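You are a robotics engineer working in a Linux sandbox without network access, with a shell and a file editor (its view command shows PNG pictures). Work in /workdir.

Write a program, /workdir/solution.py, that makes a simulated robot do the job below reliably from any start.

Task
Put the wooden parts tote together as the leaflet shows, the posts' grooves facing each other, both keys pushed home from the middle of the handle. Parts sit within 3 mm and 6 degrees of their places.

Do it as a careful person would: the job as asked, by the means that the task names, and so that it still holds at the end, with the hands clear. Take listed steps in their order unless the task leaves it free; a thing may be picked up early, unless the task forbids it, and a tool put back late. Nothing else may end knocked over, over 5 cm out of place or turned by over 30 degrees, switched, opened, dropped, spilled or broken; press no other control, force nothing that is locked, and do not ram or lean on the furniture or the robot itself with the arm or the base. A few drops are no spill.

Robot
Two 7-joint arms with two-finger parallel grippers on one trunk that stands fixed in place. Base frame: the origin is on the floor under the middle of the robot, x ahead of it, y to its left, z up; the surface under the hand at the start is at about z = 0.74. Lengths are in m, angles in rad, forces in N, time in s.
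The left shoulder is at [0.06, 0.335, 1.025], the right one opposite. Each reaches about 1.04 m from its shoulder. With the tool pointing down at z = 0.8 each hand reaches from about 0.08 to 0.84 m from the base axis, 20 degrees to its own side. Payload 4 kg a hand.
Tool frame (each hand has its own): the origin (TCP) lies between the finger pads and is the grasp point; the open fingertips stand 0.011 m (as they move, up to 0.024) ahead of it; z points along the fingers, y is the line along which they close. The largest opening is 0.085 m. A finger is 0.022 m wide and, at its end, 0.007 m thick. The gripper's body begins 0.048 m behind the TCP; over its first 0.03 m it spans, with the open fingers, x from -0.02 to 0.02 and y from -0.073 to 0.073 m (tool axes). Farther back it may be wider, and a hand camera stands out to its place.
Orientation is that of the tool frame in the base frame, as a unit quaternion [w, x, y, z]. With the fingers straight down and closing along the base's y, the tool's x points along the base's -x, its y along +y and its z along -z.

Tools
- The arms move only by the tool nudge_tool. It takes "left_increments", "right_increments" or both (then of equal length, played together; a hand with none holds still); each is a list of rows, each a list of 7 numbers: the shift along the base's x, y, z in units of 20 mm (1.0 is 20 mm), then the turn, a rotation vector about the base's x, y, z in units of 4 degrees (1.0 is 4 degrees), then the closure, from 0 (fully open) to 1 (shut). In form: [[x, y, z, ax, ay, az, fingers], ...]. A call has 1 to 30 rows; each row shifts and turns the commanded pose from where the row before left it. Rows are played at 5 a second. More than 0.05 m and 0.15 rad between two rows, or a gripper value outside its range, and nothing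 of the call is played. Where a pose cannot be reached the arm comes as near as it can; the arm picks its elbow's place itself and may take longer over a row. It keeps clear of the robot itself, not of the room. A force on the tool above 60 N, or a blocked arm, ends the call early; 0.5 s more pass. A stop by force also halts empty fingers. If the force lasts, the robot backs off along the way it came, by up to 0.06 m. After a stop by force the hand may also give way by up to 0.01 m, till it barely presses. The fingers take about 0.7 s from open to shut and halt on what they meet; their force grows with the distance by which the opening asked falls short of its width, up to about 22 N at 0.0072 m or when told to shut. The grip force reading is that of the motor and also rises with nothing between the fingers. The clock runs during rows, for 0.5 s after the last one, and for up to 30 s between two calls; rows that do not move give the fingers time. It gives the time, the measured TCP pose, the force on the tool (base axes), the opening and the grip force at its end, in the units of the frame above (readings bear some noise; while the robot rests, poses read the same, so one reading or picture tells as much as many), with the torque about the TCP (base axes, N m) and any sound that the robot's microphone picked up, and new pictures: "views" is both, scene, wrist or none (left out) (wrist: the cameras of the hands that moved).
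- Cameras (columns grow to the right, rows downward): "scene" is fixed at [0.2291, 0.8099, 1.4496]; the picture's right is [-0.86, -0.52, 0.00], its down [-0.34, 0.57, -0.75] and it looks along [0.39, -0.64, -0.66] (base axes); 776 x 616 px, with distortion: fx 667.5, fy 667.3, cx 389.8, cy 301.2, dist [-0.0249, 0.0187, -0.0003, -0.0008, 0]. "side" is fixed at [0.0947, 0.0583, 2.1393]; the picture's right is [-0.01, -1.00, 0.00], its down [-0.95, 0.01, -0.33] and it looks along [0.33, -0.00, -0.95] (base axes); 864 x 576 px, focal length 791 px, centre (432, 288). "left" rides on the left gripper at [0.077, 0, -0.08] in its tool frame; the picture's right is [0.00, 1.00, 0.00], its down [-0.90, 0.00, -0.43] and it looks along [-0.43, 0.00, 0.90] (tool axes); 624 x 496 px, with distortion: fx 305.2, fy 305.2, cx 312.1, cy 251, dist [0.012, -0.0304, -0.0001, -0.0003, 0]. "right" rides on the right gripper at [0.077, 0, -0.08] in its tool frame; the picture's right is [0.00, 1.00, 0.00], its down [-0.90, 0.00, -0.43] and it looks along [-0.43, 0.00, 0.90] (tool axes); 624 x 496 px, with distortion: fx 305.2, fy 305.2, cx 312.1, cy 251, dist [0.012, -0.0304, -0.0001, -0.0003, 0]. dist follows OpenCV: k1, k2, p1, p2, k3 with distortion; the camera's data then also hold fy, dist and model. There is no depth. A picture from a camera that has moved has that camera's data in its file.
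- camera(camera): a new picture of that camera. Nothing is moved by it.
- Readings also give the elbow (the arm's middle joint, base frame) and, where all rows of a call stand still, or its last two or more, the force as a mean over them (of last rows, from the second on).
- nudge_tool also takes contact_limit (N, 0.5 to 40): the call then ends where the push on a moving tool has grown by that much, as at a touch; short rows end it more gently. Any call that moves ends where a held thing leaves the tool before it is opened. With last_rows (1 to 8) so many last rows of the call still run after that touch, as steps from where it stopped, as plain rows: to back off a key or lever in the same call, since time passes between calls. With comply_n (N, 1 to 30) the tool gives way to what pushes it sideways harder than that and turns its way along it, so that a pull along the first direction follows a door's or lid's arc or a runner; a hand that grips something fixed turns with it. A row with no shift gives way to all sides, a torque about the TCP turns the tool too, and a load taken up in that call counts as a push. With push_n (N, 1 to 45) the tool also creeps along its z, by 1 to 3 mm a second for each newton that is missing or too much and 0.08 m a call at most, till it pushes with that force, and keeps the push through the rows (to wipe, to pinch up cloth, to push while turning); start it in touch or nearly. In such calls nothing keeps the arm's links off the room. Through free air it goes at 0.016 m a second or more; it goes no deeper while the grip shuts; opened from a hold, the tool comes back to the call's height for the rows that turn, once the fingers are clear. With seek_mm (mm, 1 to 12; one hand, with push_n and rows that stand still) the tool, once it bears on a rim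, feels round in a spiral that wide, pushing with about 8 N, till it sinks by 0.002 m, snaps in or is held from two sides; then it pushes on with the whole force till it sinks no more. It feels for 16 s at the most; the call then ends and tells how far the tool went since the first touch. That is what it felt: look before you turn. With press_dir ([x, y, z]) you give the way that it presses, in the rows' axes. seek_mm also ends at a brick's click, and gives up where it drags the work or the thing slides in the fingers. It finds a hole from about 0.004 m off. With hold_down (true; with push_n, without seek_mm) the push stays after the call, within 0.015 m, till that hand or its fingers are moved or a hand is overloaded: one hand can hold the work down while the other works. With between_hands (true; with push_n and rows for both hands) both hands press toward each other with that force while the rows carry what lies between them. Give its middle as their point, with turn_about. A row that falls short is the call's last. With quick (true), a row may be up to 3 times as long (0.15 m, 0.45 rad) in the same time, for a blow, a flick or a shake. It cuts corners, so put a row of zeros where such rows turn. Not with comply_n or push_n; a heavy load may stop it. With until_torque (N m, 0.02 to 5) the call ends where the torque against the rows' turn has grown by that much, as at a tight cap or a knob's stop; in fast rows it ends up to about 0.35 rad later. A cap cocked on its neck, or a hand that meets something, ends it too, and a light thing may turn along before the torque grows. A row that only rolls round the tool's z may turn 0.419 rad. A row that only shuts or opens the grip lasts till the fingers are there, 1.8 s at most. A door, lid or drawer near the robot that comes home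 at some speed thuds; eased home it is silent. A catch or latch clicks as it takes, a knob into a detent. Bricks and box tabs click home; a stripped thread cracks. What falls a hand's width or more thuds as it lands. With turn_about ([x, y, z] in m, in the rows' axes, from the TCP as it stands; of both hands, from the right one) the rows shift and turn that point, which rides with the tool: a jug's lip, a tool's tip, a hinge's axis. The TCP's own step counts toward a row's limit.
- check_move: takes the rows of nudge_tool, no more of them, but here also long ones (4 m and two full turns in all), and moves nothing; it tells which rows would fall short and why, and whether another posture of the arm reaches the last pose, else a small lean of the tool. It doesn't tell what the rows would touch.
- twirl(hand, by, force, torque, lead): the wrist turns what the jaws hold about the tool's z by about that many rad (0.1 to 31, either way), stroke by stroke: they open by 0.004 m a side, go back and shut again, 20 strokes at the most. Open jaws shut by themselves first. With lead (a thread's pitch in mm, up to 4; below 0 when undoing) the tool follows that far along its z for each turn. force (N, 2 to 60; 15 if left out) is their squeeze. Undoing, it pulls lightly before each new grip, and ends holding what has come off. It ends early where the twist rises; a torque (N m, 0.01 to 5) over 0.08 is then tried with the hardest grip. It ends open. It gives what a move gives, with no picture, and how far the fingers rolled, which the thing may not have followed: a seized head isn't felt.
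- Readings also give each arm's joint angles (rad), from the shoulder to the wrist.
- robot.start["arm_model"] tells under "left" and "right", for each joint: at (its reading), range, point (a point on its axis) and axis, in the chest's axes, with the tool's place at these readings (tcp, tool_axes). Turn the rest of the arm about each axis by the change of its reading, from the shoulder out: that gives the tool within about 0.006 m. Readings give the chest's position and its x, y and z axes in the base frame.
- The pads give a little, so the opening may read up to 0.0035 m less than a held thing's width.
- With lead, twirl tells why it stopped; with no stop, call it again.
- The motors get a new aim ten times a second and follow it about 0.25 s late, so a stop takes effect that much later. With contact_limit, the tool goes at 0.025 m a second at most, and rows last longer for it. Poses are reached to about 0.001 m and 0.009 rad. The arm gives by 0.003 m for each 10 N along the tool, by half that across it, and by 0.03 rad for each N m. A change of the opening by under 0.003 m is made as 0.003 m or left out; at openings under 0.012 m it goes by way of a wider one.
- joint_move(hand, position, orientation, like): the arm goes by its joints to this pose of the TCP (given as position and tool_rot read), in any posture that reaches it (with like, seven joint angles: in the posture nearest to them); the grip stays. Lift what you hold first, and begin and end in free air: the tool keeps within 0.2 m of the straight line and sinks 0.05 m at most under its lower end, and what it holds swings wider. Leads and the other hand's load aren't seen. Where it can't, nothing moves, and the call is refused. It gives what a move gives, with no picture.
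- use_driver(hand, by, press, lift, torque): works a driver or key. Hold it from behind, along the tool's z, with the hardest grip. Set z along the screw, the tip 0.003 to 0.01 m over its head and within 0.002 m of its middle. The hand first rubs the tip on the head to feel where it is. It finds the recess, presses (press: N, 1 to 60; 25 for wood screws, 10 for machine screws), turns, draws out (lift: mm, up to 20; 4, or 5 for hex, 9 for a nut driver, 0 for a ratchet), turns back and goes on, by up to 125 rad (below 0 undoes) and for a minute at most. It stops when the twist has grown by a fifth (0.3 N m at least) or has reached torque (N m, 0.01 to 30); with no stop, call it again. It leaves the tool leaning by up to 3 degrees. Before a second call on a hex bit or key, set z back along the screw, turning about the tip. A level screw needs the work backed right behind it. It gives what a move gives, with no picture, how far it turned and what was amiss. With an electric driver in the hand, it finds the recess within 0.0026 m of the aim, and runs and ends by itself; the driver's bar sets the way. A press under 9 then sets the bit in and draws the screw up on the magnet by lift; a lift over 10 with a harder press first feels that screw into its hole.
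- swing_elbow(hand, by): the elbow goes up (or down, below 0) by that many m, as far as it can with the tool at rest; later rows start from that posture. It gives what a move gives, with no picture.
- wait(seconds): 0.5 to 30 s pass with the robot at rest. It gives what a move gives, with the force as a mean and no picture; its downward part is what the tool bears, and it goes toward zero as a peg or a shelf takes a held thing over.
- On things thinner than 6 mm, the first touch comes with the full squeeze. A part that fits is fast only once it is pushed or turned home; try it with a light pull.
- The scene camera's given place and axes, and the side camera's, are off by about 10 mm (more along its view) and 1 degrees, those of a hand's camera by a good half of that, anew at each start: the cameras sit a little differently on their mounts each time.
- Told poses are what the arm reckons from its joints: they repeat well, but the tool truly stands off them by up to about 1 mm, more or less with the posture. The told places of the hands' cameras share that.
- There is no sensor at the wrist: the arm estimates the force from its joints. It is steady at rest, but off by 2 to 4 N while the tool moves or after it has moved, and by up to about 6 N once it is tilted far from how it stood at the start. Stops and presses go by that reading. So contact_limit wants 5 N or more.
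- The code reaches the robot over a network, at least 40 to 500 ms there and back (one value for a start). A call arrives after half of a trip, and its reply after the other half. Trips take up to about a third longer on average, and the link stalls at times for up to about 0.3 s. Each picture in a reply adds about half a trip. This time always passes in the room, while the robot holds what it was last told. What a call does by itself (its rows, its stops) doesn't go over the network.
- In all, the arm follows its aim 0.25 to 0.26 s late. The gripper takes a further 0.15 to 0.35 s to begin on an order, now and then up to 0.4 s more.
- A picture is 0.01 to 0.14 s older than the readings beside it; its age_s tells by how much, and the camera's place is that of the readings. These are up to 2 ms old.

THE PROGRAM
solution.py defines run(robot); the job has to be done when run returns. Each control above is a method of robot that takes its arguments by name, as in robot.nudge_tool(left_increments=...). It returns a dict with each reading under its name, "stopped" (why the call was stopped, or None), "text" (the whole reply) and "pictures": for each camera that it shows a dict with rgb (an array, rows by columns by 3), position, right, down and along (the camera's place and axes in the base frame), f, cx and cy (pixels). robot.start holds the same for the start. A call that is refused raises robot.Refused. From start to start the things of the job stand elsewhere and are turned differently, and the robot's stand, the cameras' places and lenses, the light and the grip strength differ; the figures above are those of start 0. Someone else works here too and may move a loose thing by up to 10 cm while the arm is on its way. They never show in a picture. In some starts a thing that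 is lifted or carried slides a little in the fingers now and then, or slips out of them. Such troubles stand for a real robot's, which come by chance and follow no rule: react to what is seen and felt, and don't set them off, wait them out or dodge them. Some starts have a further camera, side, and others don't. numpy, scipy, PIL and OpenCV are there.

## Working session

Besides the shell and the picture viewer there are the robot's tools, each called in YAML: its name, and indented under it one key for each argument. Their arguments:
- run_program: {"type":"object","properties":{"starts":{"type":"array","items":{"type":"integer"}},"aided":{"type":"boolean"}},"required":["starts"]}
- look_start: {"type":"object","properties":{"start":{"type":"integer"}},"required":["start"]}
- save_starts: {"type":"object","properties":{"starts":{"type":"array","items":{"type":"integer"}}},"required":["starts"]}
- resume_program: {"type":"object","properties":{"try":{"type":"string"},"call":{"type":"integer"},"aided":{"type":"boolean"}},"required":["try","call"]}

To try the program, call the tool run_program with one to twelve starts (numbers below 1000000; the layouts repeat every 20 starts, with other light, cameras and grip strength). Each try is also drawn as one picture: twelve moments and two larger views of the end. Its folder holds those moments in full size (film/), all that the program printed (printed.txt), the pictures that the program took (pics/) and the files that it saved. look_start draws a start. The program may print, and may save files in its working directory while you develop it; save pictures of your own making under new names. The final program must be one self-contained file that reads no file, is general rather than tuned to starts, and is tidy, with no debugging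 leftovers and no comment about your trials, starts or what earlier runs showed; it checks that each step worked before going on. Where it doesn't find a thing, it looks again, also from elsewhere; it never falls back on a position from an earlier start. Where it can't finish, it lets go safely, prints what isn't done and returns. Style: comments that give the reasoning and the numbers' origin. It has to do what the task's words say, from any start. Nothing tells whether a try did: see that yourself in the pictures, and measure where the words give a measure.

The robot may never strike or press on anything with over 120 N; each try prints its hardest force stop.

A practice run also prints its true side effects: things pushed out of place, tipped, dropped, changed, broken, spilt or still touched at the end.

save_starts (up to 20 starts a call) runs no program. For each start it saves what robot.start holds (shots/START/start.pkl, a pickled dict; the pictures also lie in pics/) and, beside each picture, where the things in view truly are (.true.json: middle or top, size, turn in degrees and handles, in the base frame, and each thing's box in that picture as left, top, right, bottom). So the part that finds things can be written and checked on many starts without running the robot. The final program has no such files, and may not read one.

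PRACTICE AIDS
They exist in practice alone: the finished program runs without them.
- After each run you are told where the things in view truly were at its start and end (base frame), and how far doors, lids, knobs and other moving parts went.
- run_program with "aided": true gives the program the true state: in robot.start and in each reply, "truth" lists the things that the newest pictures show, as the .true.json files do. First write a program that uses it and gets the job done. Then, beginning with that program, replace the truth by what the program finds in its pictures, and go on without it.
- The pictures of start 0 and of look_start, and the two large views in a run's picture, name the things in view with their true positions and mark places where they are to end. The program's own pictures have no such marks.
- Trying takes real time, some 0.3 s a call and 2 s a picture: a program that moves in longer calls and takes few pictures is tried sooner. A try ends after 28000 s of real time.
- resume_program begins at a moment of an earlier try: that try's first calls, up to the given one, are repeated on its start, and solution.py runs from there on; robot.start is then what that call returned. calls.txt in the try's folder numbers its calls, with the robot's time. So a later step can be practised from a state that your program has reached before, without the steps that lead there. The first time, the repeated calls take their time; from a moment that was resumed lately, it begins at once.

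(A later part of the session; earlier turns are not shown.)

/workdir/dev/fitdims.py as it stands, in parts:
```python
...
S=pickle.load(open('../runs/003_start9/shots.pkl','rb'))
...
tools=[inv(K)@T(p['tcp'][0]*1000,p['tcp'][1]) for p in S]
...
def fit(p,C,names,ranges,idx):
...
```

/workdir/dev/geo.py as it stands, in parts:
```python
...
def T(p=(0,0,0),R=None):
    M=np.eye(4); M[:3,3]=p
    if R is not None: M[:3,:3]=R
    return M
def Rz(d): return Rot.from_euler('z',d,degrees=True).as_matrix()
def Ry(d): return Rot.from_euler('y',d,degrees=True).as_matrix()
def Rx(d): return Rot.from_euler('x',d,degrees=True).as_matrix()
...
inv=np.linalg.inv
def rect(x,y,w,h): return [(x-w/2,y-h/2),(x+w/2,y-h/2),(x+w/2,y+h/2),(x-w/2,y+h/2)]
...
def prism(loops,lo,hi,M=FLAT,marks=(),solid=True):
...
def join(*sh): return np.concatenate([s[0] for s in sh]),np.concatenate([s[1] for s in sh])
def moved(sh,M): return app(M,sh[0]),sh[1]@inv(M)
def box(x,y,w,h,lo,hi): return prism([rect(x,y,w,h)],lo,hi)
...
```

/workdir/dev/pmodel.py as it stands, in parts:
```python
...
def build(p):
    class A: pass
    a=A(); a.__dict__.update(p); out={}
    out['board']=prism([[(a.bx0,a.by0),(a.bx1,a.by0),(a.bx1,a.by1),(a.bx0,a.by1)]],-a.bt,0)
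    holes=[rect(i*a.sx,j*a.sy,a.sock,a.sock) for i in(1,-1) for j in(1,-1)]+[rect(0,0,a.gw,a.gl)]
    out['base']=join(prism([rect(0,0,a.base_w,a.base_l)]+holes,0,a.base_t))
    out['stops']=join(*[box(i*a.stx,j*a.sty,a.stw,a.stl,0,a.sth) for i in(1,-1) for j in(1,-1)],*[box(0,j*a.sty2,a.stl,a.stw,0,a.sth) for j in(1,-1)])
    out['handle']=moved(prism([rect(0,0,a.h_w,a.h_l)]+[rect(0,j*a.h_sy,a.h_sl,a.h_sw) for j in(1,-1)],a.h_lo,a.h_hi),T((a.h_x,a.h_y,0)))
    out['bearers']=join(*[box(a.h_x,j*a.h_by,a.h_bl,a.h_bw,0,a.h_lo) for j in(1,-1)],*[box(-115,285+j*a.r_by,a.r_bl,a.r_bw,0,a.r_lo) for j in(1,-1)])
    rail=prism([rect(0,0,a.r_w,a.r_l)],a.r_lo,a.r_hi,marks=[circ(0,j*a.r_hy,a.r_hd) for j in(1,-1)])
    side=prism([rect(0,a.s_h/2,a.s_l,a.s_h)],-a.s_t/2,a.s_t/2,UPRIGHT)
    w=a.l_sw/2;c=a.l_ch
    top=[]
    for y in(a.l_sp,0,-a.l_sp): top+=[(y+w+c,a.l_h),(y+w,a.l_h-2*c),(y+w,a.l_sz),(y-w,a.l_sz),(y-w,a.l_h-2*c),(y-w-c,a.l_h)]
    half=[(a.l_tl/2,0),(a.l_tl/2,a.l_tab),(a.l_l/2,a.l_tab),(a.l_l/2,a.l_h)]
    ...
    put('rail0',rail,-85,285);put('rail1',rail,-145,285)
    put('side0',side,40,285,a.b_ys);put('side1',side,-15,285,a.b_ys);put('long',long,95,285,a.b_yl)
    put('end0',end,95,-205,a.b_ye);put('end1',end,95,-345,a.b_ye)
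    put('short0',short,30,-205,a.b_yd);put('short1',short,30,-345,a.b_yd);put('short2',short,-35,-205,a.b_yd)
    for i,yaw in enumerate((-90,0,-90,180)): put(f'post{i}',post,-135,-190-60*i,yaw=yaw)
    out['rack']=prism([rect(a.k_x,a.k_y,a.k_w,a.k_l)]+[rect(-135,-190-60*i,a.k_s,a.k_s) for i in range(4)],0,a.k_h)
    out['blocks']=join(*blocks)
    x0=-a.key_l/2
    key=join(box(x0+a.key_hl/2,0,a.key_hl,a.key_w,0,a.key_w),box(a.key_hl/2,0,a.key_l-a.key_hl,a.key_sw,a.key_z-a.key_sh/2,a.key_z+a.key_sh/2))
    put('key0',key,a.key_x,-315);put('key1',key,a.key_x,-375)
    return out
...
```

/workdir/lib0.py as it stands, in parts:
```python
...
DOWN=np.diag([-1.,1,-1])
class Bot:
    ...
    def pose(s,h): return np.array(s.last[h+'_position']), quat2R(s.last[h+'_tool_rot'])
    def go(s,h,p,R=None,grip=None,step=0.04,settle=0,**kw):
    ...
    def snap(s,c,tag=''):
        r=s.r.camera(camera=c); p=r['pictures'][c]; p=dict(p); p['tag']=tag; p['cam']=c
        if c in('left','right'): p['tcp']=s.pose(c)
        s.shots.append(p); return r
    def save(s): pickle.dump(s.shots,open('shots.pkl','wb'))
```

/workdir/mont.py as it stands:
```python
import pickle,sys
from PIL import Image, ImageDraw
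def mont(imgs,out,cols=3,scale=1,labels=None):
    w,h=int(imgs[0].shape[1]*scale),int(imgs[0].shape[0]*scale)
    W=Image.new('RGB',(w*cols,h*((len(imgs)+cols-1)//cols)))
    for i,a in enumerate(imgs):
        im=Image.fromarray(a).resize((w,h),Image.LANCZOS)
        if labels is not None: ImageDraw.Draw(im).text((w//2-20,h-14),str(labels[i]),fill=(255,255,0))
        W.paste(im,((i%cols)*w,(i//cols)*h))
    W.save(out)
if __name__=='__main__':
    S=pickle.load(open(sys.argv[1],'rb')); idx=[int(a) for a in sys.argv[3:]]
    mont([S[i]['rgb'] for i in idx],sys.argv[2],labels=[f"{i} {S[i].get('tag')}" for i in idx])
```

View /workdir/v/a.png

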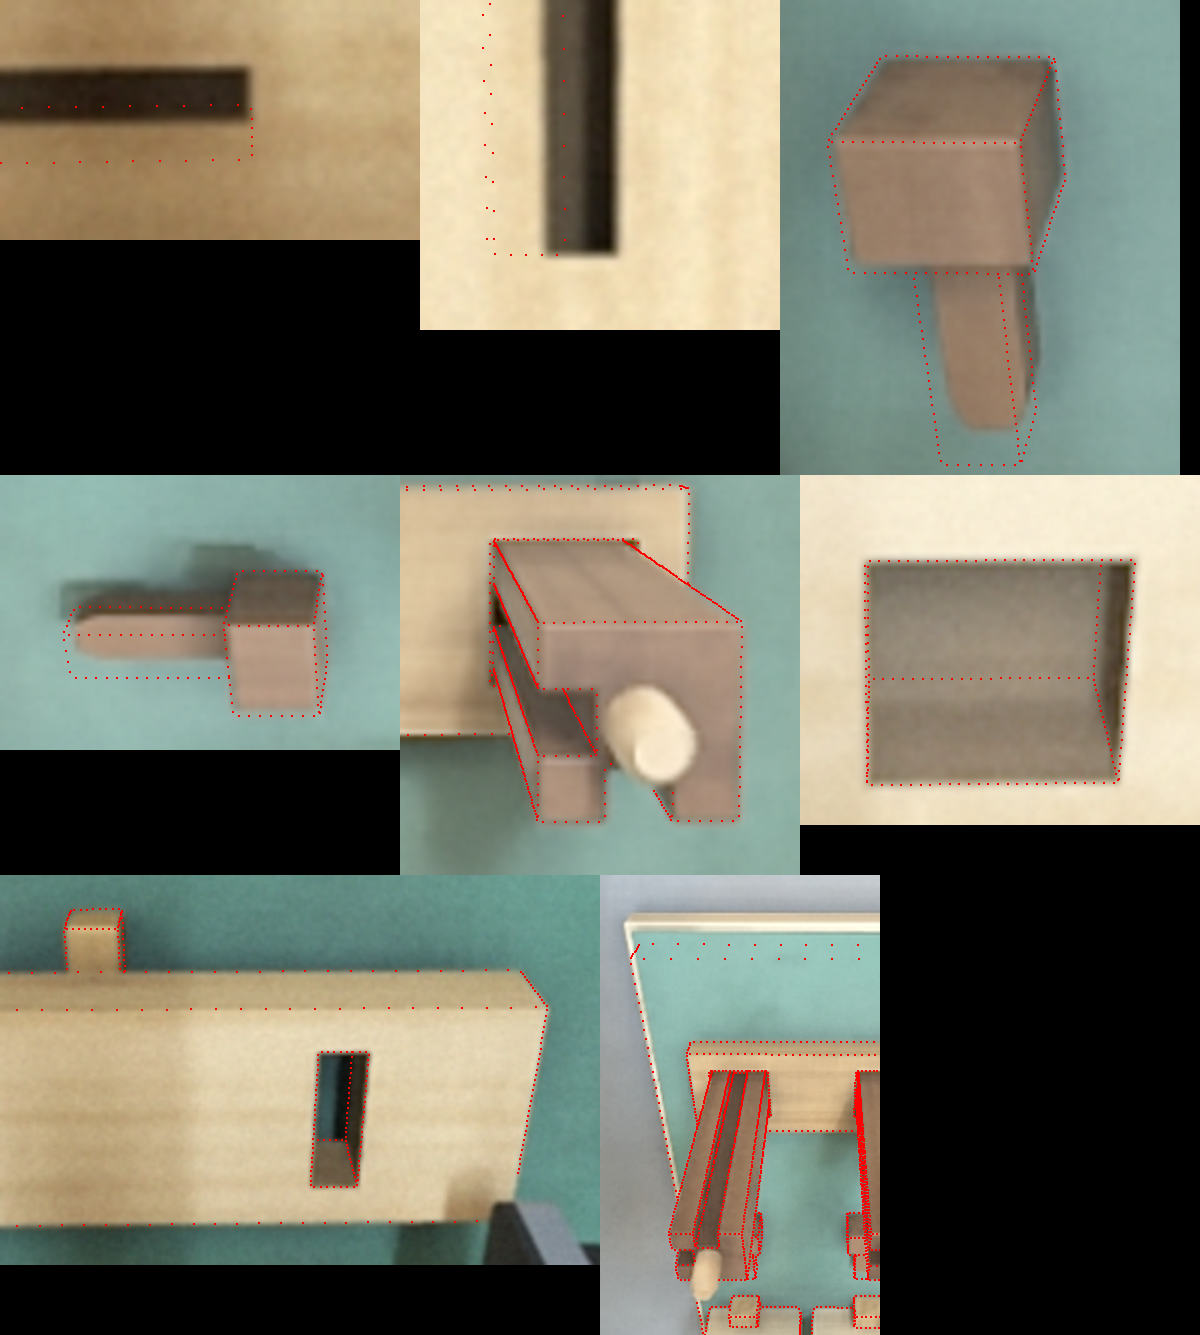

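```bash
cd /workdir/dev; python3 - <<'E'
s=open('pmodel.py').read()
s=s.replace("out['board']=prism([[(a.bx0,a.by0),(a.bx1,a.by0),(a.bx1,a.by1),(a.bx0,a.by1)]],-a.bt,0)",
"out['board']=join(prism([[(a.bx0,a.by0),(a.bx1,a.by0),(a.bx1,a.by1),(a.bx0,a.by1)]],-a.bt,-a.mt),prism([[(a.bx0+a.rim,a.by0+a.rim),(a.bx1-a.rim,a.by0+a.rim),(a.bx1-a.rim,a.by1-a.rim),(a.bx0+a.rim,a.by1-a.rim)]],-a.mt,0))")
s=s.replace("out['base']=join(prism([rect(0,0,a.base_w,a.base_l)]+holes,0,a.base_t))","out['base']=moved(join(prism([rect(0,0,a.base_w,a.base_l)]+holes[:4],0,a.base_t),(prism([holes[4]],a.base_t-.001,a.base_t)[0],np.zeros((0,6,4)))),T((a.base_x,a.base_y,0)))")
s=s.replace("box(i*a.stx,j*a.sty","box(a.base_x+i*a.stx,j*a.sty").replace("box(0,j*a.sty2","box(a.base_x,j*a.sty2")
s=s.replace("a.key_z-a.key_sh/2,a.key_z+a.key_sh/2","a.key_z,a.key_sh").replace("a.key_hl,a.key_w,0,a.key_w","a.key_hl,a.key_w,0,a.key_h")
open('pmodel.py','w').write(s)
E
cat > f2.py <<'E'
from fitdims import *
import fitdims
p,C0=pickle.load(open('fit2.pkl','rb'))
p.update(gw=6.8,key_sh=8,key_z=0.01,key_hl=12.5,key_w=16,key_h=16,base_x=-5,base_y=0,base_w=164,sx=60,stx=88,bx0=-201,bx1=145,by0=-410,by1=410,rim=3,mt=.5,sock_d=14)
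idx=list(range(len(S)))
for c in cams: c.g=cv2.GaussianBlur(16*(c.rgb.astype(np.float32)/255)**1.5,(0,0),0.6)
C=list(C0)
p=fit(p,C,['bx0','bx1','by0','by1'],[5,4,3],idx)
q=fit(p,C,[n for n in p if n not in('r_l','s_l','l_l','e_w','d_l','e_h','s_h','bt','sock_d','p_d','mt','key_z')],[2,2,1.5,1.5,1.5,1.5,1.5,1.5],idx)
pickle.dump((q,C),open('fit3.pkl','wb'))
told=[inv(K)@c.told for c in cams]
for i in idx:
    he=inv(tools[i])@C[i]; he0=inv(tools[i])@told[i]
    print(i,S[i]['cam'],np.round(he[:3,3],1),np.round(Rot.from_matrix(he[:3,:3]).as_rotvec(degrees=True),2),np.round(he0[:3,3],1),np.round(Rot.from_matrix(he0[:3,:3]).as_rotvec(degrees=True),2))
E
time python3 f2.py | sed 's/(\([-0-9.]*\), [0-9.]*)/\1/g; s/'"'"'//g'
```

```text
med [0.18 0.17 0.19 0.18 0.16 0.23 0.25 0.25 0.27 0.25 0.15 0.17 0.17 0.27
 0.23 0.26 0.28 0.24 0.4  0.34 0.36 0.22 0.26 0.35 0.24 0.18 0.15]
{bx0: -202.48, bx1: 145.21, by0: -409.82, by1: 409.44}
med [0.16 0.11 0.12 0.13 0.18 0.19 0.21 0.19 0.2  0.18 0.1  0.1  0.11 0.19
 0.18 0.2  0.21 0.22 0.24 0.24 0.33 0.21 0.14 0.18 0.2  0.16 0.13]
{bx0: -202.22, bx1: 144.7, by0: -408.94, by1: 408.67, base_w: 164.0, base_l: 254.0, base_t: 18.05, sock: 22.46, sx: 59.95, sy: 104.95, gw: 6.58, gl: 184.75, stx: 88.13, sty: 76.16, stw: 9.5, stl: 39.49, sth: 7.45, sty2: 132.89, h_x: -159.92, h_y: -0.0, h_w: 36.11, h_l: 264.02, h_lo: 8.17, h_hi: 20.14, h_sy: 104.98, h_sw: 7.07, h_sl: 23.05, h_by: 69.98, h_bw: 7.45, h_bl: 49.69, r_w: 21.79, r_lo: 8.42, r_hi: 16.99, r_hy: 105.16, r_hd: 9.22, r_by: 70.38, r_bw: 7.14, r_bl: 98.96, s_t: 5.71, l_h: 65.83, l_t: 5.71, l_tab: 6.62, l_tl: 184.09, l_sp: 51.03, l_sw: 6.95, l_sz: 35.55, l_ch: 1.33, e_t: 5.44, e_z1: 78.81, e_w1: 90.24, e_z2: 138.01, e_w2: 37.89, e_tw: 21.86, e_hw: 9.38, e_h0: 149.34, e_h1: 159.57, e_ch: 1.47,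 d_h: 59.5, d_t: 5.87, d_sw: 7.2, d_sz: 30.94, p_w: 21.73, p_h: 94.05, p_gw: 7.38, p_gd: 6.36, k_x: -135.0, k_y: -280.01, k_w: 39.93, k_l: 220.09, k_h: 10.23, k_s: 24.07, b_w: 10.24, b_l: 15.35, b_h: 13.44, b_gap: 3.42, b_ys: 70.13, b_yl: 70.08, b_ye: 35.12, b_yd: 35.05, key_w: 15.42, key_hl: 12.45, key_l: 37.59, key_sw: 7.53, key_sh: 7.54, key_x: -34.15, key_h: 15.81, base_x: -4.98, base_y: -0.03, rim: 1.67}
0 left [ 82.5   5.3 -84. ] [-21.21 -19.41  88.4 ] [ 76.7  -0.2 -80.3] [-20.02 -19.81  88.34]
1 left [ 82.9   5.3 -83.7] [-21.28 -19.54  88.38] [ 76.5  -0.2 -80.3] [-20.02 -19.87  88.36]
2 left [ 83.3   5.2 -83.5] [-21.3  -19.56  88.39] [ 76.7  -0.1 -80.2] [-20.03 -19.88  88.34]
3 left [ 83.    5.2 -82.8] [-21.37 -19.59  88.46] [ 76.8  -0.2 -80. ] [-20.02 -19.86  88.43]
4 left [ 82.9   4.9 -83.3] [-21.39 -19.58  88.34] [ 76.5  -0.2 -80.4] [-20.03 -19.87  88.35]
5 left [ 82.9   5.4 -83.7] [-21.25 -19.48  88.36] [ 76.3  -0.2 -80. ] [-19.97 -19.86  88.33]
6 left [ 82.8   5.5 -83.9] [-21.28 -19.34  88.48] [ 76.5  -0.1 -80. ] [-20.08 -19.82  88.45]
7 left [ 82.7   5.8 -84.1] [-21.13 -19.4   88.38] [ 76.3  -0.2 -80.3] [-19.97 -19.82  88.32]
8 left [ 83.1   4.6 -83.7] [-21.35 -19.49  88.34] [ 76.7  -0.3 -80.3] [-20.06 -19.93  88.28]
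9 left [ 84.    4.3 -83.2] [-21.44 -19.56  88.35] [ 77.2  -0.6 -80. ] [-20.12 -19.98  88.31]
10 left [ 83.8   4.4 -83.6] [-21.35 -19.54  88.37] [ 77.1  -0.9 -80.3] [-20.14 -19.99  88.33]
11 left [ 83.8   6.4 -83.5] [-21.21 -19.49  88.31] [ 76.5   0.4 -80.4] [-19.87 -19.8   88.4 ]
12 left [ 84.    6.5 -83.6] [-21.2 -19.5  88.3] [ 76.8   0.6 -80.4] [-19.86 -19.84  88.37]
13 left [ 82.7   5.3 -84.5] [-21.35 -19.37  88.34] [ 76.6  -0.1 -80.5] [-20.08 -19.78  88.4 ]
14 right [ 84.2   5.9 -85.6] [-19.54 -19.98  88.24] [ 77.2  -0.1 -79.7] [-20.01 -19.86  88.35]
15 right [ 84.4   5.8 -85.7] [-19.49 -19.98  88.32] [ 77.   -0.3 -79.5] [-19.98 -19.82  88.34]
16 right [ 84.8   5.4 -85.3] [-19.67 -20.01  88.26] [ 77.2  -0.  -79.5] [-20.03 -19.88  88.31]
17 right [ 84.5   5.5 -86. ] [-19.58 -19.98  88.23] [ 77.3  -0.4 -80.1] [-20.04 -19.86  88.34]
18 right [ 85.1   5.6 -85.5] [-19.63 -20.09  88.24] [ 77.3   0.1 -80.1] [-20.01 -19.89  88.41]
19 right [ 85.1   5.4 -85.2] [-19.67 -20.16  88.21] [ 77.4  -0.4 -79.8] [-20.09 -19.83  88.37]
20 right [ 84.9   5.2 -85. ] [-19.62 -20.05  88.19] [ 77.6  -0.3 -79.7] [-20.01 -19.91  88.41]
21 right [ 84.5   5.7 -85.5] [-19.47 -20.03  88.27] [ 77.6   0.2 -80.2] [-19.9  -19.87  88.44]
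22 right [ 85.1   5.7 -85.3] [-19.72 -20.04  88.27] [ 76.9   0.7 -79.4] [-20.03 -20.1   88.33]
23 right [ 85.    5.4 -85.5] [-19.77 -19.96  88.21] [ 77.    0.2 -79.9] [-20.16 -19.97  88.3 ]
24 right [ 85.2   6.3 -85.4] [-19.66 -20.28  88.26] [ 77.4  -0.4 -79.6] [-19.88 -19.88  88.36]
25 right [ 84.3   5.5 -85.2] [-19.57 -20.02  88.29] [ 77.1  -0.2 -79.7] [-19.97 -19.81  88.41]
26 right [ 85.4   5.6 -85. ] [-19.77 -20.07  88.28] [ 77.2   0.5 -79.6] [-20.15 -20.06  88.38]
real	0m9.515s
user	0m16.037s
sys	0m0.896s
```

```bash
cd /workdir
cat lib0.py > solution.py; cat >> solution.py <<'E'
def run(robot):
    b=Bot(robot)
    def raw(h,rows,**kw):
        r=robot.nudge_tool(**{h+'_increments':rows},**kw); b.last=r
        print('  raw',np.round(np.sum(rows,0)[:3]*20,2),kw,'->',r[h+'_position'],r[h+'_tool_rot'],'F',r[h+'_contact_force'],'gap',r[h+'_finger_gap'],r[h+'_finger_force'],r['time_s'],r['stopped'])
        return r
    L,R='left','right'
    b.go(L,[0.45,0.15,0.92],DOWN)
    for i in range(3): raw(L,[[0]*7])
    for i in range(5): raw(L,[[0.01,0,0,0,0,0,0]])
    for i in range(5): raw(L,[[-0.01,0,0,0,0,0,0]])
    for i in range(3): raw(L,[[0,0.01,0,0,0,0,0]])
    for i in range(2): raw(L,[[2,0,0,0,0,0,0]]*2); raw(L,[[0]*7]); raw(L,[[-2,0,0,0,0,0,0]]*2); raw(L,[[0]*7])
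    for g in (.2,.4,.6,.7,.8,.9,1): raw(L,[[0]*6+[g]])
    b.grip[L]=1
    b.go(L,[0.48,0.02,0.81],DOWN)
    r=raw(L,[[0,0,-.1,0,0,0,1]]*15,contact_limit=6); print(r['text'])
    raw(L,[[0]*6+[1]]*3); raw(L,[[0]*6+[1]]*3)
    raw(L,[[0,0,.05,0,0,0,1]]); raw(L,[[0,0,.05,0,0,0,1]]); raw(L,[[0,0,.05,0,0,0,1]]); raw(L,[[0,0,.2,0,0,0,1]])
    r=raw(L,[[0,0,-.025,0,0,0,1]]*20,contact_limit=5); raw(L,[[0]*6+[1]]*3)
    raw(L,[[0,0,.2,0,0,0,1]])
    b.go(L,[0.48,0.10,0.93],DOWN)
    r=robot.check_move(left_increments=[[10,0,0,0,0,0,1],[10,0,0,0,0,0,1],[-20,0,0,0,0,-25,1]]); print(r)
    r=robot.check_move(left_increments=[[1,0,0,0,0,0,1]]); print(r)
    # right arm into the other wrist branch, looking at the left hand
    Rr=Rz(90)@Ry(-45)@DOWN
    q=Rot.from_matrix(DOWN).as_quat()
    r=robot.joint_move(hand=R,position=[0.45,-0.27,1.05],orientation=[q[3],q[0],q[1],q[2]],like=[-0.634, 0.572, -1.307, 1.511, 0.553, 1.478, 2.459]); b.last=r; print(r['text'])
    b.go(R,[0.42,-0.10,1.03],Rz(20)@DOWN); 
    Rr=Rx(55)@Rz(-90)@DOWN
    b.go(R,[0.48,-0.13,1.03],Rz(-90)@DOWN); b.go(R,[0.48,-0.12,1.0],Rx(105)@Rz(-90)@DOWN); b.snap(R,'hand')
    b.go(L,[0.48,0.10,0.93],Rz(90)@DOWN); b.snap(R,'hand90')
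    b.go(L,[0.48,0.10,0.93],Rz(90)@DOWN,grip=0,settle=4); b.snap(R,'hand90 open')
    b.go(L,[0.48,0.10,0.93],Rz(180)@DOWN,grip=.7,settle=4); b.snap(R,'hand180')
    # side panel and long divider
    for x,z,tag in((0.505,0.84,'side'),(0.615,0.826,'long')):
        b.go(L,[x,0.305,0.93],Rz(90)@DOWN,grip=.7); b.go(L,[x,0.305,z],settle=1); b.go(L,[x,0.305,z],grip=1,settle=4); print(b.last['left_finger_gap'],b.last['left_finger_force']); b.snap(L,tag)
        b.go(L,[x,0.305,0.95]); b.go(L,[0.48,0.06,1.02],Rz(180)@DOWN); b.snap(R,tag); b.snap(L,tag)
        b.go(L,[0.48,0.10,1.02],Rz(120)@DOWN); b.snap(R,tag)
        b.go(L,[x,0.305,0.95],Rz(90)@DOWN); b.go(L,[x,0.305,z+.018],settle=1); b.go(L,[x,0.305,z],step=.003,contact_limit=8); b.go(L,b.pose(L)[0],grip=.7,settle=3); b.go(L,[x,0.305,0.93])
    b.go(L,[0.385,-0.10,0.93],DOWN,grip=.5)
    b.go(R,[0.48,-0.25,1.1],Rz(-90)@DOWN); b.go(R,[0.45,-0.42,1.1])
    b.go(L,[0.385,-0.17,0.93]); b.go(L,[0.385,-0.17,0.846],settle=1);  b.go(L,[0.385,-0.17,0.846],grip=1,settle=4); print(b.last['left_finger_gap'],b.last['left_finger_force']); b.snap(L,'post')
    b.go(L,[0.385,-0.17,0.90]); b.go(L,[0.455,0.125,0.875],settle=1); b.snap(L,'post')
    b.go(L,[0.48,0.04,1.08]); b.go(R,[0.48,-0.25,1.1]); b.go(R,[0.48,-0.08,1.0],Rx(105)@Rz(-90)@DOWN); b.snap(R,'post')
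    b.save()
E
```

```text
(no output)
```

run_program:
  starts: [9]

```text
start 9: the program ran to its end; ended at 144 s after 101 calls; force stops 0; side effects: tote post0 is still touched; picture: runs/004_start9/film.png
truly, at the start (base frame, m): grooved post middle [0.385, -0.17, 0.807], turned -90.0 degrees; grooved post middle [0.385, -0.23, 0.807], turned 0.0 degrees; grooved post middle [0.385, -0.29, 0.807], turned -90.0 degrees; grooved post middle [0.385, -0.35, 0.807], turned -180.0 degrees; long divider middle [0.615, 0.305, 0.787], turned -90.0 degrees; tall end panel middle [0.615, -0.185, 0.839], turned -90.0 degrees; side panel middle [0.56, 0.305, 0.793], turned -90.0 degrees; top rail middle [0.435, 0.305, 0.766], turned -90.0 degrees; handle key middle [0.486, -0.295, 0.762], turned 0.0 degrees; tall end panel middle [0.615, -0.325, 0.839], turned -90.0 degrees; side panel middle [0.505, 0.305, 0.793], turned -90.0 degrees; top rail middle [0.375, 0.305, 0.766], turned -90.0 degrees; handle key middle [0.486, -0.355, 0.762], turned 0.0 degrees; short divider middle [0.55, -0.185, 0.784], turned -90.0 degrees; short divider middle [0.55, -0.325, 0.784], turned -90.0 degrees; short divider middle [0.485, -0.185, 0.784], turned -90.0 degrees
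truly, at the end (base frame, m): grooved post middle [0.48, 0.04, 1.041], turned -90.0 degrees; grooved post middle [0.385, -0.23, 0.807], turned 0.0 degrees; grooved post middle [0.385, -0.29, 0.807], turned -90.0 degrees; grooved post middle [0.385, -0.35, 0.807], turned -180.0 degrees; long divider middle [0.615, 0.305, 0.787], turned -90.0 degrees; tall end panel middle [0.615, -0.185, 0.839], turned -90.0 degrees; side panel middle [0.56, 0.305, 0.793], turned -90.0 degrees; top rail middle [0.435, 0.305, 0.766], turned -90.0 degrees; handle key middle [0.486, -0.295, 0.762], turned 0.0 degrees; tall end panel middle [0.615, -0.325, 0.839], turned -90.0 degrees; side panel middle [0.505, 0.305, 0.793], turned -90.0 degrees; top rail middle [0.375, 0.305, 0.766], turned -90.0 degrees; handle key middle [0.486, -0.355, 0.762], turned 0.0 degrees; short divider middle [0.55, -0.185, 0.784], turned -90.0 degrees; short divider middle [0.55, -0.325, 0.784], turned -90.0 degrees; short divider middle [0.485, -0.185, 0.784], turned -90.0 degrees
mm [-0.1  0.1  0.8] deg [0.32 0.   0.08] t 117.7 None F [-1.1, 0.1, -0.7] q [0.133, 0.771, 0.162, 1.382, -0.138, 1.0, 1.628]
left go [0.615 0.305 0.826] err mm [-0.1 -0.5  0.8] deg [0. 0. 0.] t 119.6 None F [-0.7, 0.0, 2.7] q [0.145, 0.798, 0.183, 1.4, -0.161, 0.962, 1.646]
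left go [0.6149 0.3045 0.8268] err mm [-0.1 -0.1 -0.8] deg [0. 0. 0.] t 121.8 None F [-0.5, 0.0, 0.0] q [0.145, 0.799, 0.183, 1.401, -0.161, 0.958, 1.646]
left go [0.615 0.305 0.93 ] err mm [ 0.3 -0.2  0.1] deg [ 0.   -0.16  0.  ] t 123.1 None F [-0.4, 0.9, -0.9] q [0.14, 0.675, 0.182, 1.271, -0.122, 1.208, 1.616]
left go [ 0.385 -0.1    0.93 ] err mm [1.4 3.1 0. ] deg [-0.23  0.    0.46] t 126.2 None F [1.1, 5.0, 0.9] q [0.775, 0.649, -0.25, 1.342, 0.161, 1.166, 2.094]
right go [ 0.48 -0.25  1.1 ] err mm [0.1 2.6 0.6] deg [ 0.32 -0.49 -0.32] t 128.6 None F [-0.8, 1.6, 0.9] q [-0.372, 0.377, -0.85, 1.346, 0.279, 1.531, 1.115]
right go [ 0.45 -0.42  1.1 ] err mm [ 0.2 -0.2  0.1] deg [ 0.08 -0.08  0.16] t 130.1 None F [-1.6, 0.5, 0.4] q [-0.817, 0.29, -0.794, 1.433, 0.197, 1.496, 1.597]
left go [ 0.385 -0.17   0.93 ] err mm [-0.3  0.2 -1. ] deg [ 0.34  0.11 -0.  ] t 131.0 None F [-0.3, 1.1, -1.1] q [0.895, 0.794, -0.216, 1.059, 0.159, 1.311, 2.056]
left go [ 0.385 -0.17   0.846] err mm [ 0.7 -0.7  0.5] deg [-0.23  0.    0.  ] t 132.4 None F [0.0, 0.0, -1.0] q [0.887, 0.874, -0.218, 1.18, 0.185, 1.11, 2.033]
left go [ 0.385 -0.17   0.846] err mm [-0.4  0.   0.7] deg [-0.11 -0.11  0.  ] t 133.9 None F [0.3, 0.0, -0.6] q [0.887, 0.871, -0.218, 1.185, 0.185, 1.107, 2.033]
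0.0221 28.2
left go [ 0.385 -0.17   0.9  ] err mm [0.  0.3 0.4] deg [ 0.11  0.11 -0.  ] t 135.0 None F [1.5, -0.6, 0.1] q [0.881, 0.817, -0.234, 1.114, 0.18, 1.234, 2.04]
left go [0.455 0.125 0.875] err mm [ 0.3  0.1 -1.5] deg [ 0.11 -0.23 -0.  ] t 137.3 None F [-0.5, -0.2, 0.2] q [0.318, 0.538, -0.234, 1.761, 0.162, 0.864, 2.519]
left go [0.48 0.04 1.08] err mm [-0.4 -0.8  1. ] deg [0. 0. 0.] t 139.3 None F [0.6, 0.3, 0.6] q [0.449, 0.506, -0.293, 1.096, 0.145, 1.56, 2.438]
right go [ 0.48 -0.25  1.1 ] err mm [-0.3  0.8 -0.7] deg [-0.16  0.16 -0.16] t 140.8 None F [-1.5, 0.9, 0.9] q [-0.367, 0.375, -0.836, 1.349, 0.276, 1.531, 1.121]
right go [ 0.48 -0.08  1.  ] err mm [  0.  -66.9  38.2] deg [-41.89  -0.4   -0.11] t 144.3 stopped in row 11 (right hand): the arm was blocked (upper arm on something outside); the commanded pose is now the measured one F [-1.8, 2.4, -0.2] q [-0.904, 0.819, -1.143, 1.806, -0.483, 0.899, 1.829]
```

```bash
cd /workdir; grep -v -E '^(left|right)_|^chest' runs/004_start9/printed.txt | sed 's/ q \[.*//' | cut -c1-420 | head -72; python3 mont.py runs/004_start9/shots.pkl v/a.png 0 1 2 3 4 5 9 13 14
```

```text
left go [0.45 0.15 0.92] err mm [-0.5 -0.1  0.1] deg [-0.11  0.    0.  ] t 1.4 None F [0.0, -0.1, 0.7]
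  raw [0 0 0] {} -> [0.4499, 0.1494, 0.9202] [0.0, 0.0, 1.0, 0.0] F [0.1, -0.3, 0.4] gap 0.0852 0.0 2.1 None
  raw [0 0 0] {} -> [0.4498, 0.1494, 0.9202] [0.0, 0.0, 1.0, 0.0] F [0.1, -0.4, 0.4] gap 0.0852 0.0 2.9 None
  raw [0 0 0] {} -> [0.4498, 0.1494, 0.9202] [0.0, 0.0, 1.0, 0.0] F [0.0, -0.3, 0.4] gap 0.0852 0.1 3.6 None
  raw [0.2 0.  0. ] {} -> [0.4498, 0.1494, 0.9202] [0.0, 0.0, 1.0, 0.0] F [0.1, -0.4, 0.4] gap 0.0852 0.1 4.4 None
  raw [0.2 0.  0. ] {} -> [0.4498, 0.1494, 0.9202] [0.0, 0.0, 1.0, 0.0] F [0.0, -0.3, 0.4] gap 0.0852 0.1 5.1 None
  raw [0.2 0.  0. ] {} -> [0.4498, 0.1494, 0.9202] [0.0, 0.0, 1.0, 0.0] F [0.1, -0.4, 0.4] gap 0.0852 0.1 5.9 None
  raw [0.2 0.  0. ] {} -> [0.4498, 0.1494, 0.9202] [0.0, 0.0, 1.0, 0.0] F [0.0, -0.3, 0.4] gap 0.0852 0.1 6.6 None
  raw [0.2 0.  0. ] {} -> [0.4512, 0.1497, 0.9204] [0.0, 0.0, 1.0, 0.0] F [0.1, -0.1, 0.8] gap 0.0852 0.1 7.4 None
  raw [-0.2  0.   0. ] {} -> [0.4511, 0.1496, 0.9204] [0.0, 0.0, 1.0, 0.0] F [0.1, -0.1, 0.8] gap 0.0852 0.0 8.1 None
  raw [-0.2  0.   0. ] {} -> [0.4511, 0.1496, 0.9204] [0.0, 0.0, 1.0, 0.0] F [0.1, -0.1, 0.8] gap 0.0852 0.1 8.8 None
  raw [-0.2  0.   0. ] {} -> [0.4499, 0.1495, 0.9205] [0.0, 0.0, 1.0, 0.0] F [0.3, 0.0, 1.4] gap 0.0852 0.1 9.6 None
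  raw [-0.2  0.   0. ] {} -> [0.45, 0.1495, 0.9204] [0.0, 0.0, 1.0, 0.0] F [0.3, 0.0, 1.4] gap 0.0852 0.0 10.3 None
  raw [-0.2  0.   0. ] {} -> [0.4499, 0.1495, 0.9204] [0.0, 0.0, 1.0, 0.0] F [0.2, 0.0, 1.4] gap 0.0852 0.1 11.1 None
  raw [0.  0.2 0. ] {} -> [0.4499, 0.1495, 0.9204] [0.0, 0.0, 1.0, 0.0] F [0.3, 0.0, 1.4] gap 0.0852 0.1 11.8 None
  raw [0.  0.2 0. ] {} -> [0.45, 0.1495, 0.9204] [0.0, 0.0, 1.0, 0.0] F [0.2, 0.0, 1.4] gap 0.0852 0.0 12.6 None
  raw [0.  0.2 0. ] {} -> [0.45, 0.1495, 0.9204] [0.0, 0.0, 1.0, 0.0] F [0.2, 0.1, 1.4] gap 0.0852 0.1 13.3 None
  raw [80  0  0] {} -> [0.5303, 0.1503, 0.9203] [-0.003, 0.0, 1.0, 0.0] F [-0.5, -0.4, 1.8] gap 0.0852 0.1 14.3 None
  raw [0 0 0] {} -> [0.5296, 0.1505, 0.9202] [0.0, 0.0, 1.0, 0.0] F [-0.5, -0.3, 2.0] gap 0.0852 0.1 15.0 None
  raw [-80   0   0] {} -> [0.4495, 0.1499, 0.9198] [0.001, 0.0, 1.0, 0.0] F [0.2, 0.6, -0.2] gap 0.0852 0.1 16.1 None
  raw [0 0 0] {} -> [0.45, 0.15, 0.9198] [0.0, 0.0, 1.0, 0.0] F [0.2, 0.6, -0.3] gap 0.0852 0.0 16.9 None
  raw [80  0  0] {} -> [0.5309, 0.1502, 0.9201] [-0.002, 0.0, 1.0, 0.0] F [-0.2, -0.7, -0.4] gap 0.0852 0.1 17.8 None
  raw [0 0 0] {} -> [0.5297, 0.1503, 0.9202] [0.0, 0.0, 1.0, 0.0] F [-0.7, -0.3, -0.7] gap 0.0852 0.1 18.6 None
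  raw [-80   0   0] {} -> [0.4495, 0.1507, 0.9203] [0.002, 0.0, 1.0, 0.0] F [-0.9, 0.8, 1.1] gap 0.0852 0.0 19.5 None
  raw [0 0 0] {} -> [0.4497, 0.1505, 0.92] [0.0, 0.0, 1.0, 0.0] F [-0.7, 0.9, 0.8] gap 0.0852 0.1 20.2 None
  raw [0. 0. 0.] {} -> [0.4497, 0.1505, 0.92] [0.0, 0.0, 1.0, 0.0] F [-0.7, 0.8, 0.8] gap 0.0684 0.0 21.4 None
  raw [0. 0. 0.] {} -> [0.4497, 0.1505, 0.92] [0.0, 0.0, 1.0, 0.0] F [-0.8, 0.9, 0.8] gap 0.0512 0.0 22.5 None
  raw [0. 0. 0.] {} -> [0.4497, 0.1505, 0.92] [0.0, 0.0, 1.0, 0.0] F [-0.8, 0.9, 0.8] gap 0.0343 0.1 23.7 None
  raw [0. 0. 0.] {} -> [0.4497, 0.1505, 0.92] [0.0, 0.0, 1.0, 0.0] F [-0.8, 0.9, 0.9] gap 0.0252 0.0 24.6 None
  raw [0. 0. 0.] {} -> [0.4497, 0.1505, 0.92] [0.0, 0.0, 1.0, 0.0] F [-0.9, 0.9, 0.8] gap 0.0173 0.1 25.8 None
  raw [0. 0. 0.] {} -> [0.4497, 0.1505, 0.92] [0.0, 0.0, 1.0, 0.0] F [-0.9, 0.9, 0.8] gap 0.0089 0.0 26.9 None
  raw [0 0 0] {} -> [0.4497, 0.1505, 0.92] [0.0, 0.0, 1.0, 0.0] F [-0.9, 0.9, 0.8] gap 0.0 22.4 28.1 None
left go [0.48 0.02 0.81] err mm [ 0.4 -0.3 -0.6] deg [0.11 0.11 0.  ] t 29.8 None F [0.0, -0.9, 1.0]
  raw [  0.   0. -30.] {'contact_limit': 6} -> [0.4805, 0.0191, 0.7957] [0.0, 0.0, 1.0, 0.0] F [-0.8, -0.5, 0.5] gap 0.0 18.2 32.4 stopped in row 10 (left hand): the force on the tool changed by as much as was asked; the commanded pose now lies on the row's line, as far along as the tool got
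time_s: 32.4
left joints allow a turn about the tool's z of: [1.396, -6.283]
stopped in row 10 (left hand): the force on the tool changed by as much as was asked; the commanded pose now lies on the row's line, as far along as the tool got
  raw [0 0 0] {} -> [0.4804, 0.0191, 0.7957] [0.0, 0.0, 1.0, 0.0] F [-0.8, -0.5, 0.4] gap 0.0 18.3 33.5 None
  raw [0 0 0] {} -> [0.4804, 0.0191, 0.7957] [0.0, 0.0, 1.0, 0.0] F [-0.8, -0.5, 0.4] gap 0.0 22.0 34.7 None
  raw [0. 0. 1.] {} -> [0.4803, 0.0192, 0.7966] [0.0, 0.0, 1.0, 0.0] F [-0.7, -0.7, 0.2] gap 0.0 22.6 35.4 None
  raw [0. 0. 1.] {} -> [0.4804, 0.0194, 0.7975] [0.0, 0.0, 1.0, 0.0] F [-0.8, -0.5, 0.0] gap 0.0 22.6 36.2 None
  raw [0. 0. 1.] {} -> [0.4805, 0.019, 0.7986] [0.0, 0.0, 1.0, 0.0] F [-0.6, -0.5, -0.3] gap 0.0 22.2 36.9 None
  raw [0. 0. 4.] {} -> [0.48, 0.0197, 0.8026] [0.0, 0.0, 1.0, 0.0] F [-0.8, -0.3, -0.2] gap 0.0 22.6 37.7 None
  raw [  0.   0. -10.] {'contact_limit': 5} -> [0.4801, 0.0195, 0.7955] [0.0, 0.0, 1.0, 0.0] F [-1.1, -0.2, 0.5] gap 0.0 18.3 42.0 stopped in row 19 (left hand): the force on the tool changed by as much as was asked; the commanded pose now lies on the row's line, as far along as the tool got
  raw [0 0 0] {} -> [0.4801, 0.0194, 0.7955] [0.0, 0.0, 1.0, 0.0] F [-1.1, -0.1, 0.5] gap 0.0 19.8 43.1 None
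  raw [0. 0. 4.] {} -> [0.4799, 0.0198, 0.7996] [0.0, 0.0, 1.0, 0.0] F [-1.4, 0.2, -0.2] gap 0.0 22.7 43.9 None
left go [0.48 0.1  0.93] err mm [ 0.1  0.1 -0.5] deg [0. 0. 0.] t 46.0 None F [-0.3, 0.4, 0.5]
{'stopped': None, 'text': 'left hand would fall short: row 2, 3 (row 2: joint 4 at its end (1 is at the shoulder); short by 0.155 m and 0.0 rad; another posture of the arm reaches the last pose)', 'left hand would fall short': 'row 2, 3 (row 2: joint 4 at its end (1 is at the shoulder); short by 0.155 m and 0.0 rad; another posture of the arm reaches the last pose)', 'pictures': {}}
{'stopped': None, 'text': 'every row is in reach', 'every row is in reach': '', 'pictures': {}}
time_s: 61.2
right go [ 0.42 -0.1   1.03] err mm [-0.8 -0.1 -0.3] deg [-0.25  0.07 -0.08] t 62.7 None F [-2.1, 0.1, 1.0]
right go [ 0.48 -0.13  1.03] err mm [ 2.3 -0.4  0. ] deg [-0.16 -0.    0.16] t 66.3 None F [-2.8, 0.6, 0.1]
right go [ 0.48 -0.12  1.  ] err mm [-0.6 -3.5 12.1] deg [-44.43  -0.38   0.19] t 69.7 stopped in row 11 (right hand): the arm was blocked (upper arm on something outside); the commanded pose is now the measured one F [-1.4, 1.9, -0.9]
left go [0.48 0.1  0.93] err mm [ 0.3  0.5 -0.5] deg [ 0.08 -0.08  0.16] t 72.9 None F [-0.9, 0.1, 0.7]
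left go [0.48 0.1  0.93] err mm [ 0.4 -0.3 -0.3] deg [ 0.08 -0.24 -0.16] t 74.5 None F [-0.2, -0.2, 0.6]
left go [0.48 0.1  0.93] err mm [ 0.4 -0.2  0.2] deg [-0.23  0.   -0.23] t 79.3 None F [0.3, -1.0, 0.7]
left go [0.505 0.305 0.93 ] err mm [-0.5  1.2  0.5] deg [-0.24 -0.08  0.08] t 82.5 None F [0.0, 0.5, 0.2]
left go [0.505 0.305 0.84 ] err mm [ 0.  -0.7 -0.3] deg [0.16 0.32 0.08] t 83.9 None F [-0.4, -0.7, 1.0]
left go [0.505 0.305 0.84 ] err mm [ 0.5  0.4 -0.5] deg [0. 0. 0.] t 86.0 None F [-0.5, -0.3, 1.2]
0.006 26.2
left go [0.505 0.305 0.95 ] err mm [-0.6  0.3  0.9] deg [0. 0. 0.] t 87.4 None F [0.1, 0.1, -0.3]
left go [0.48 0.06 1.02] err mm [-0.1 -0.5 -1. ] deg [ 0.34 -0.    0.  ] t 90.5 None F [-0.7, 0.7, -0.2]
left go [0.48 0.1  1.02] err mm [0.3 0.3 0.4] deg [0.   0.   0.25] t 93.2 None F [-0.5, 0.1, 0.0]
left go [0.505 0.305 0.95 ] err mm [-1.  -0.3  0.2] deg [ 0.16 -0.   -0.32] t 95.8 None F [0.2, -0.5, 0.4]
left go [0.505 0.305 0.858] err mm [ 0.1 -0.3  0.8] deg [0. 0. 0.] t 97.1 None F [-0.3, -0.3, -0.4]
left go [0.505 0.305 0.84 ] err mm [ 0.4  0.2 -0.1] deg [-0.16  0.    0.16] t 99.2 None F [-0.3, 0.0, 1.1]
left go [0.5054 0.3052 0.8399] err mm [-0.1  0.1 -1.2] deg [0. 0. 0.] t 101.9 None F [0.1, -0.8, 0.0]
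left go [0.505 0.305 0.93 ] err mm [-0.4 -0.8  0.4] deg [0. 0. 0.] t 103.0 None F [0.3, 0.2, -0.3]
left go [0.615 0.305 0.93 ] err mm [ 0.5  0.5 -0.1] deg [ 0.    0.16 -0.16] t 104.2 None F [-0.1, -0.6, 0.4]
left go [0.615 0.305 0.826] err mm [-0.9 -0.2 -0.5] deg [0. 0. 0.] t 105.5 None F [-0.7, -0.2, 1.0]
left go [0.615 0.305 0.826] err mm [0.6 0.  0.7] deg [0. 0. 0.] t 107.1 None F [-1.2, -0.4, 0.8]
0.006 26.7
```

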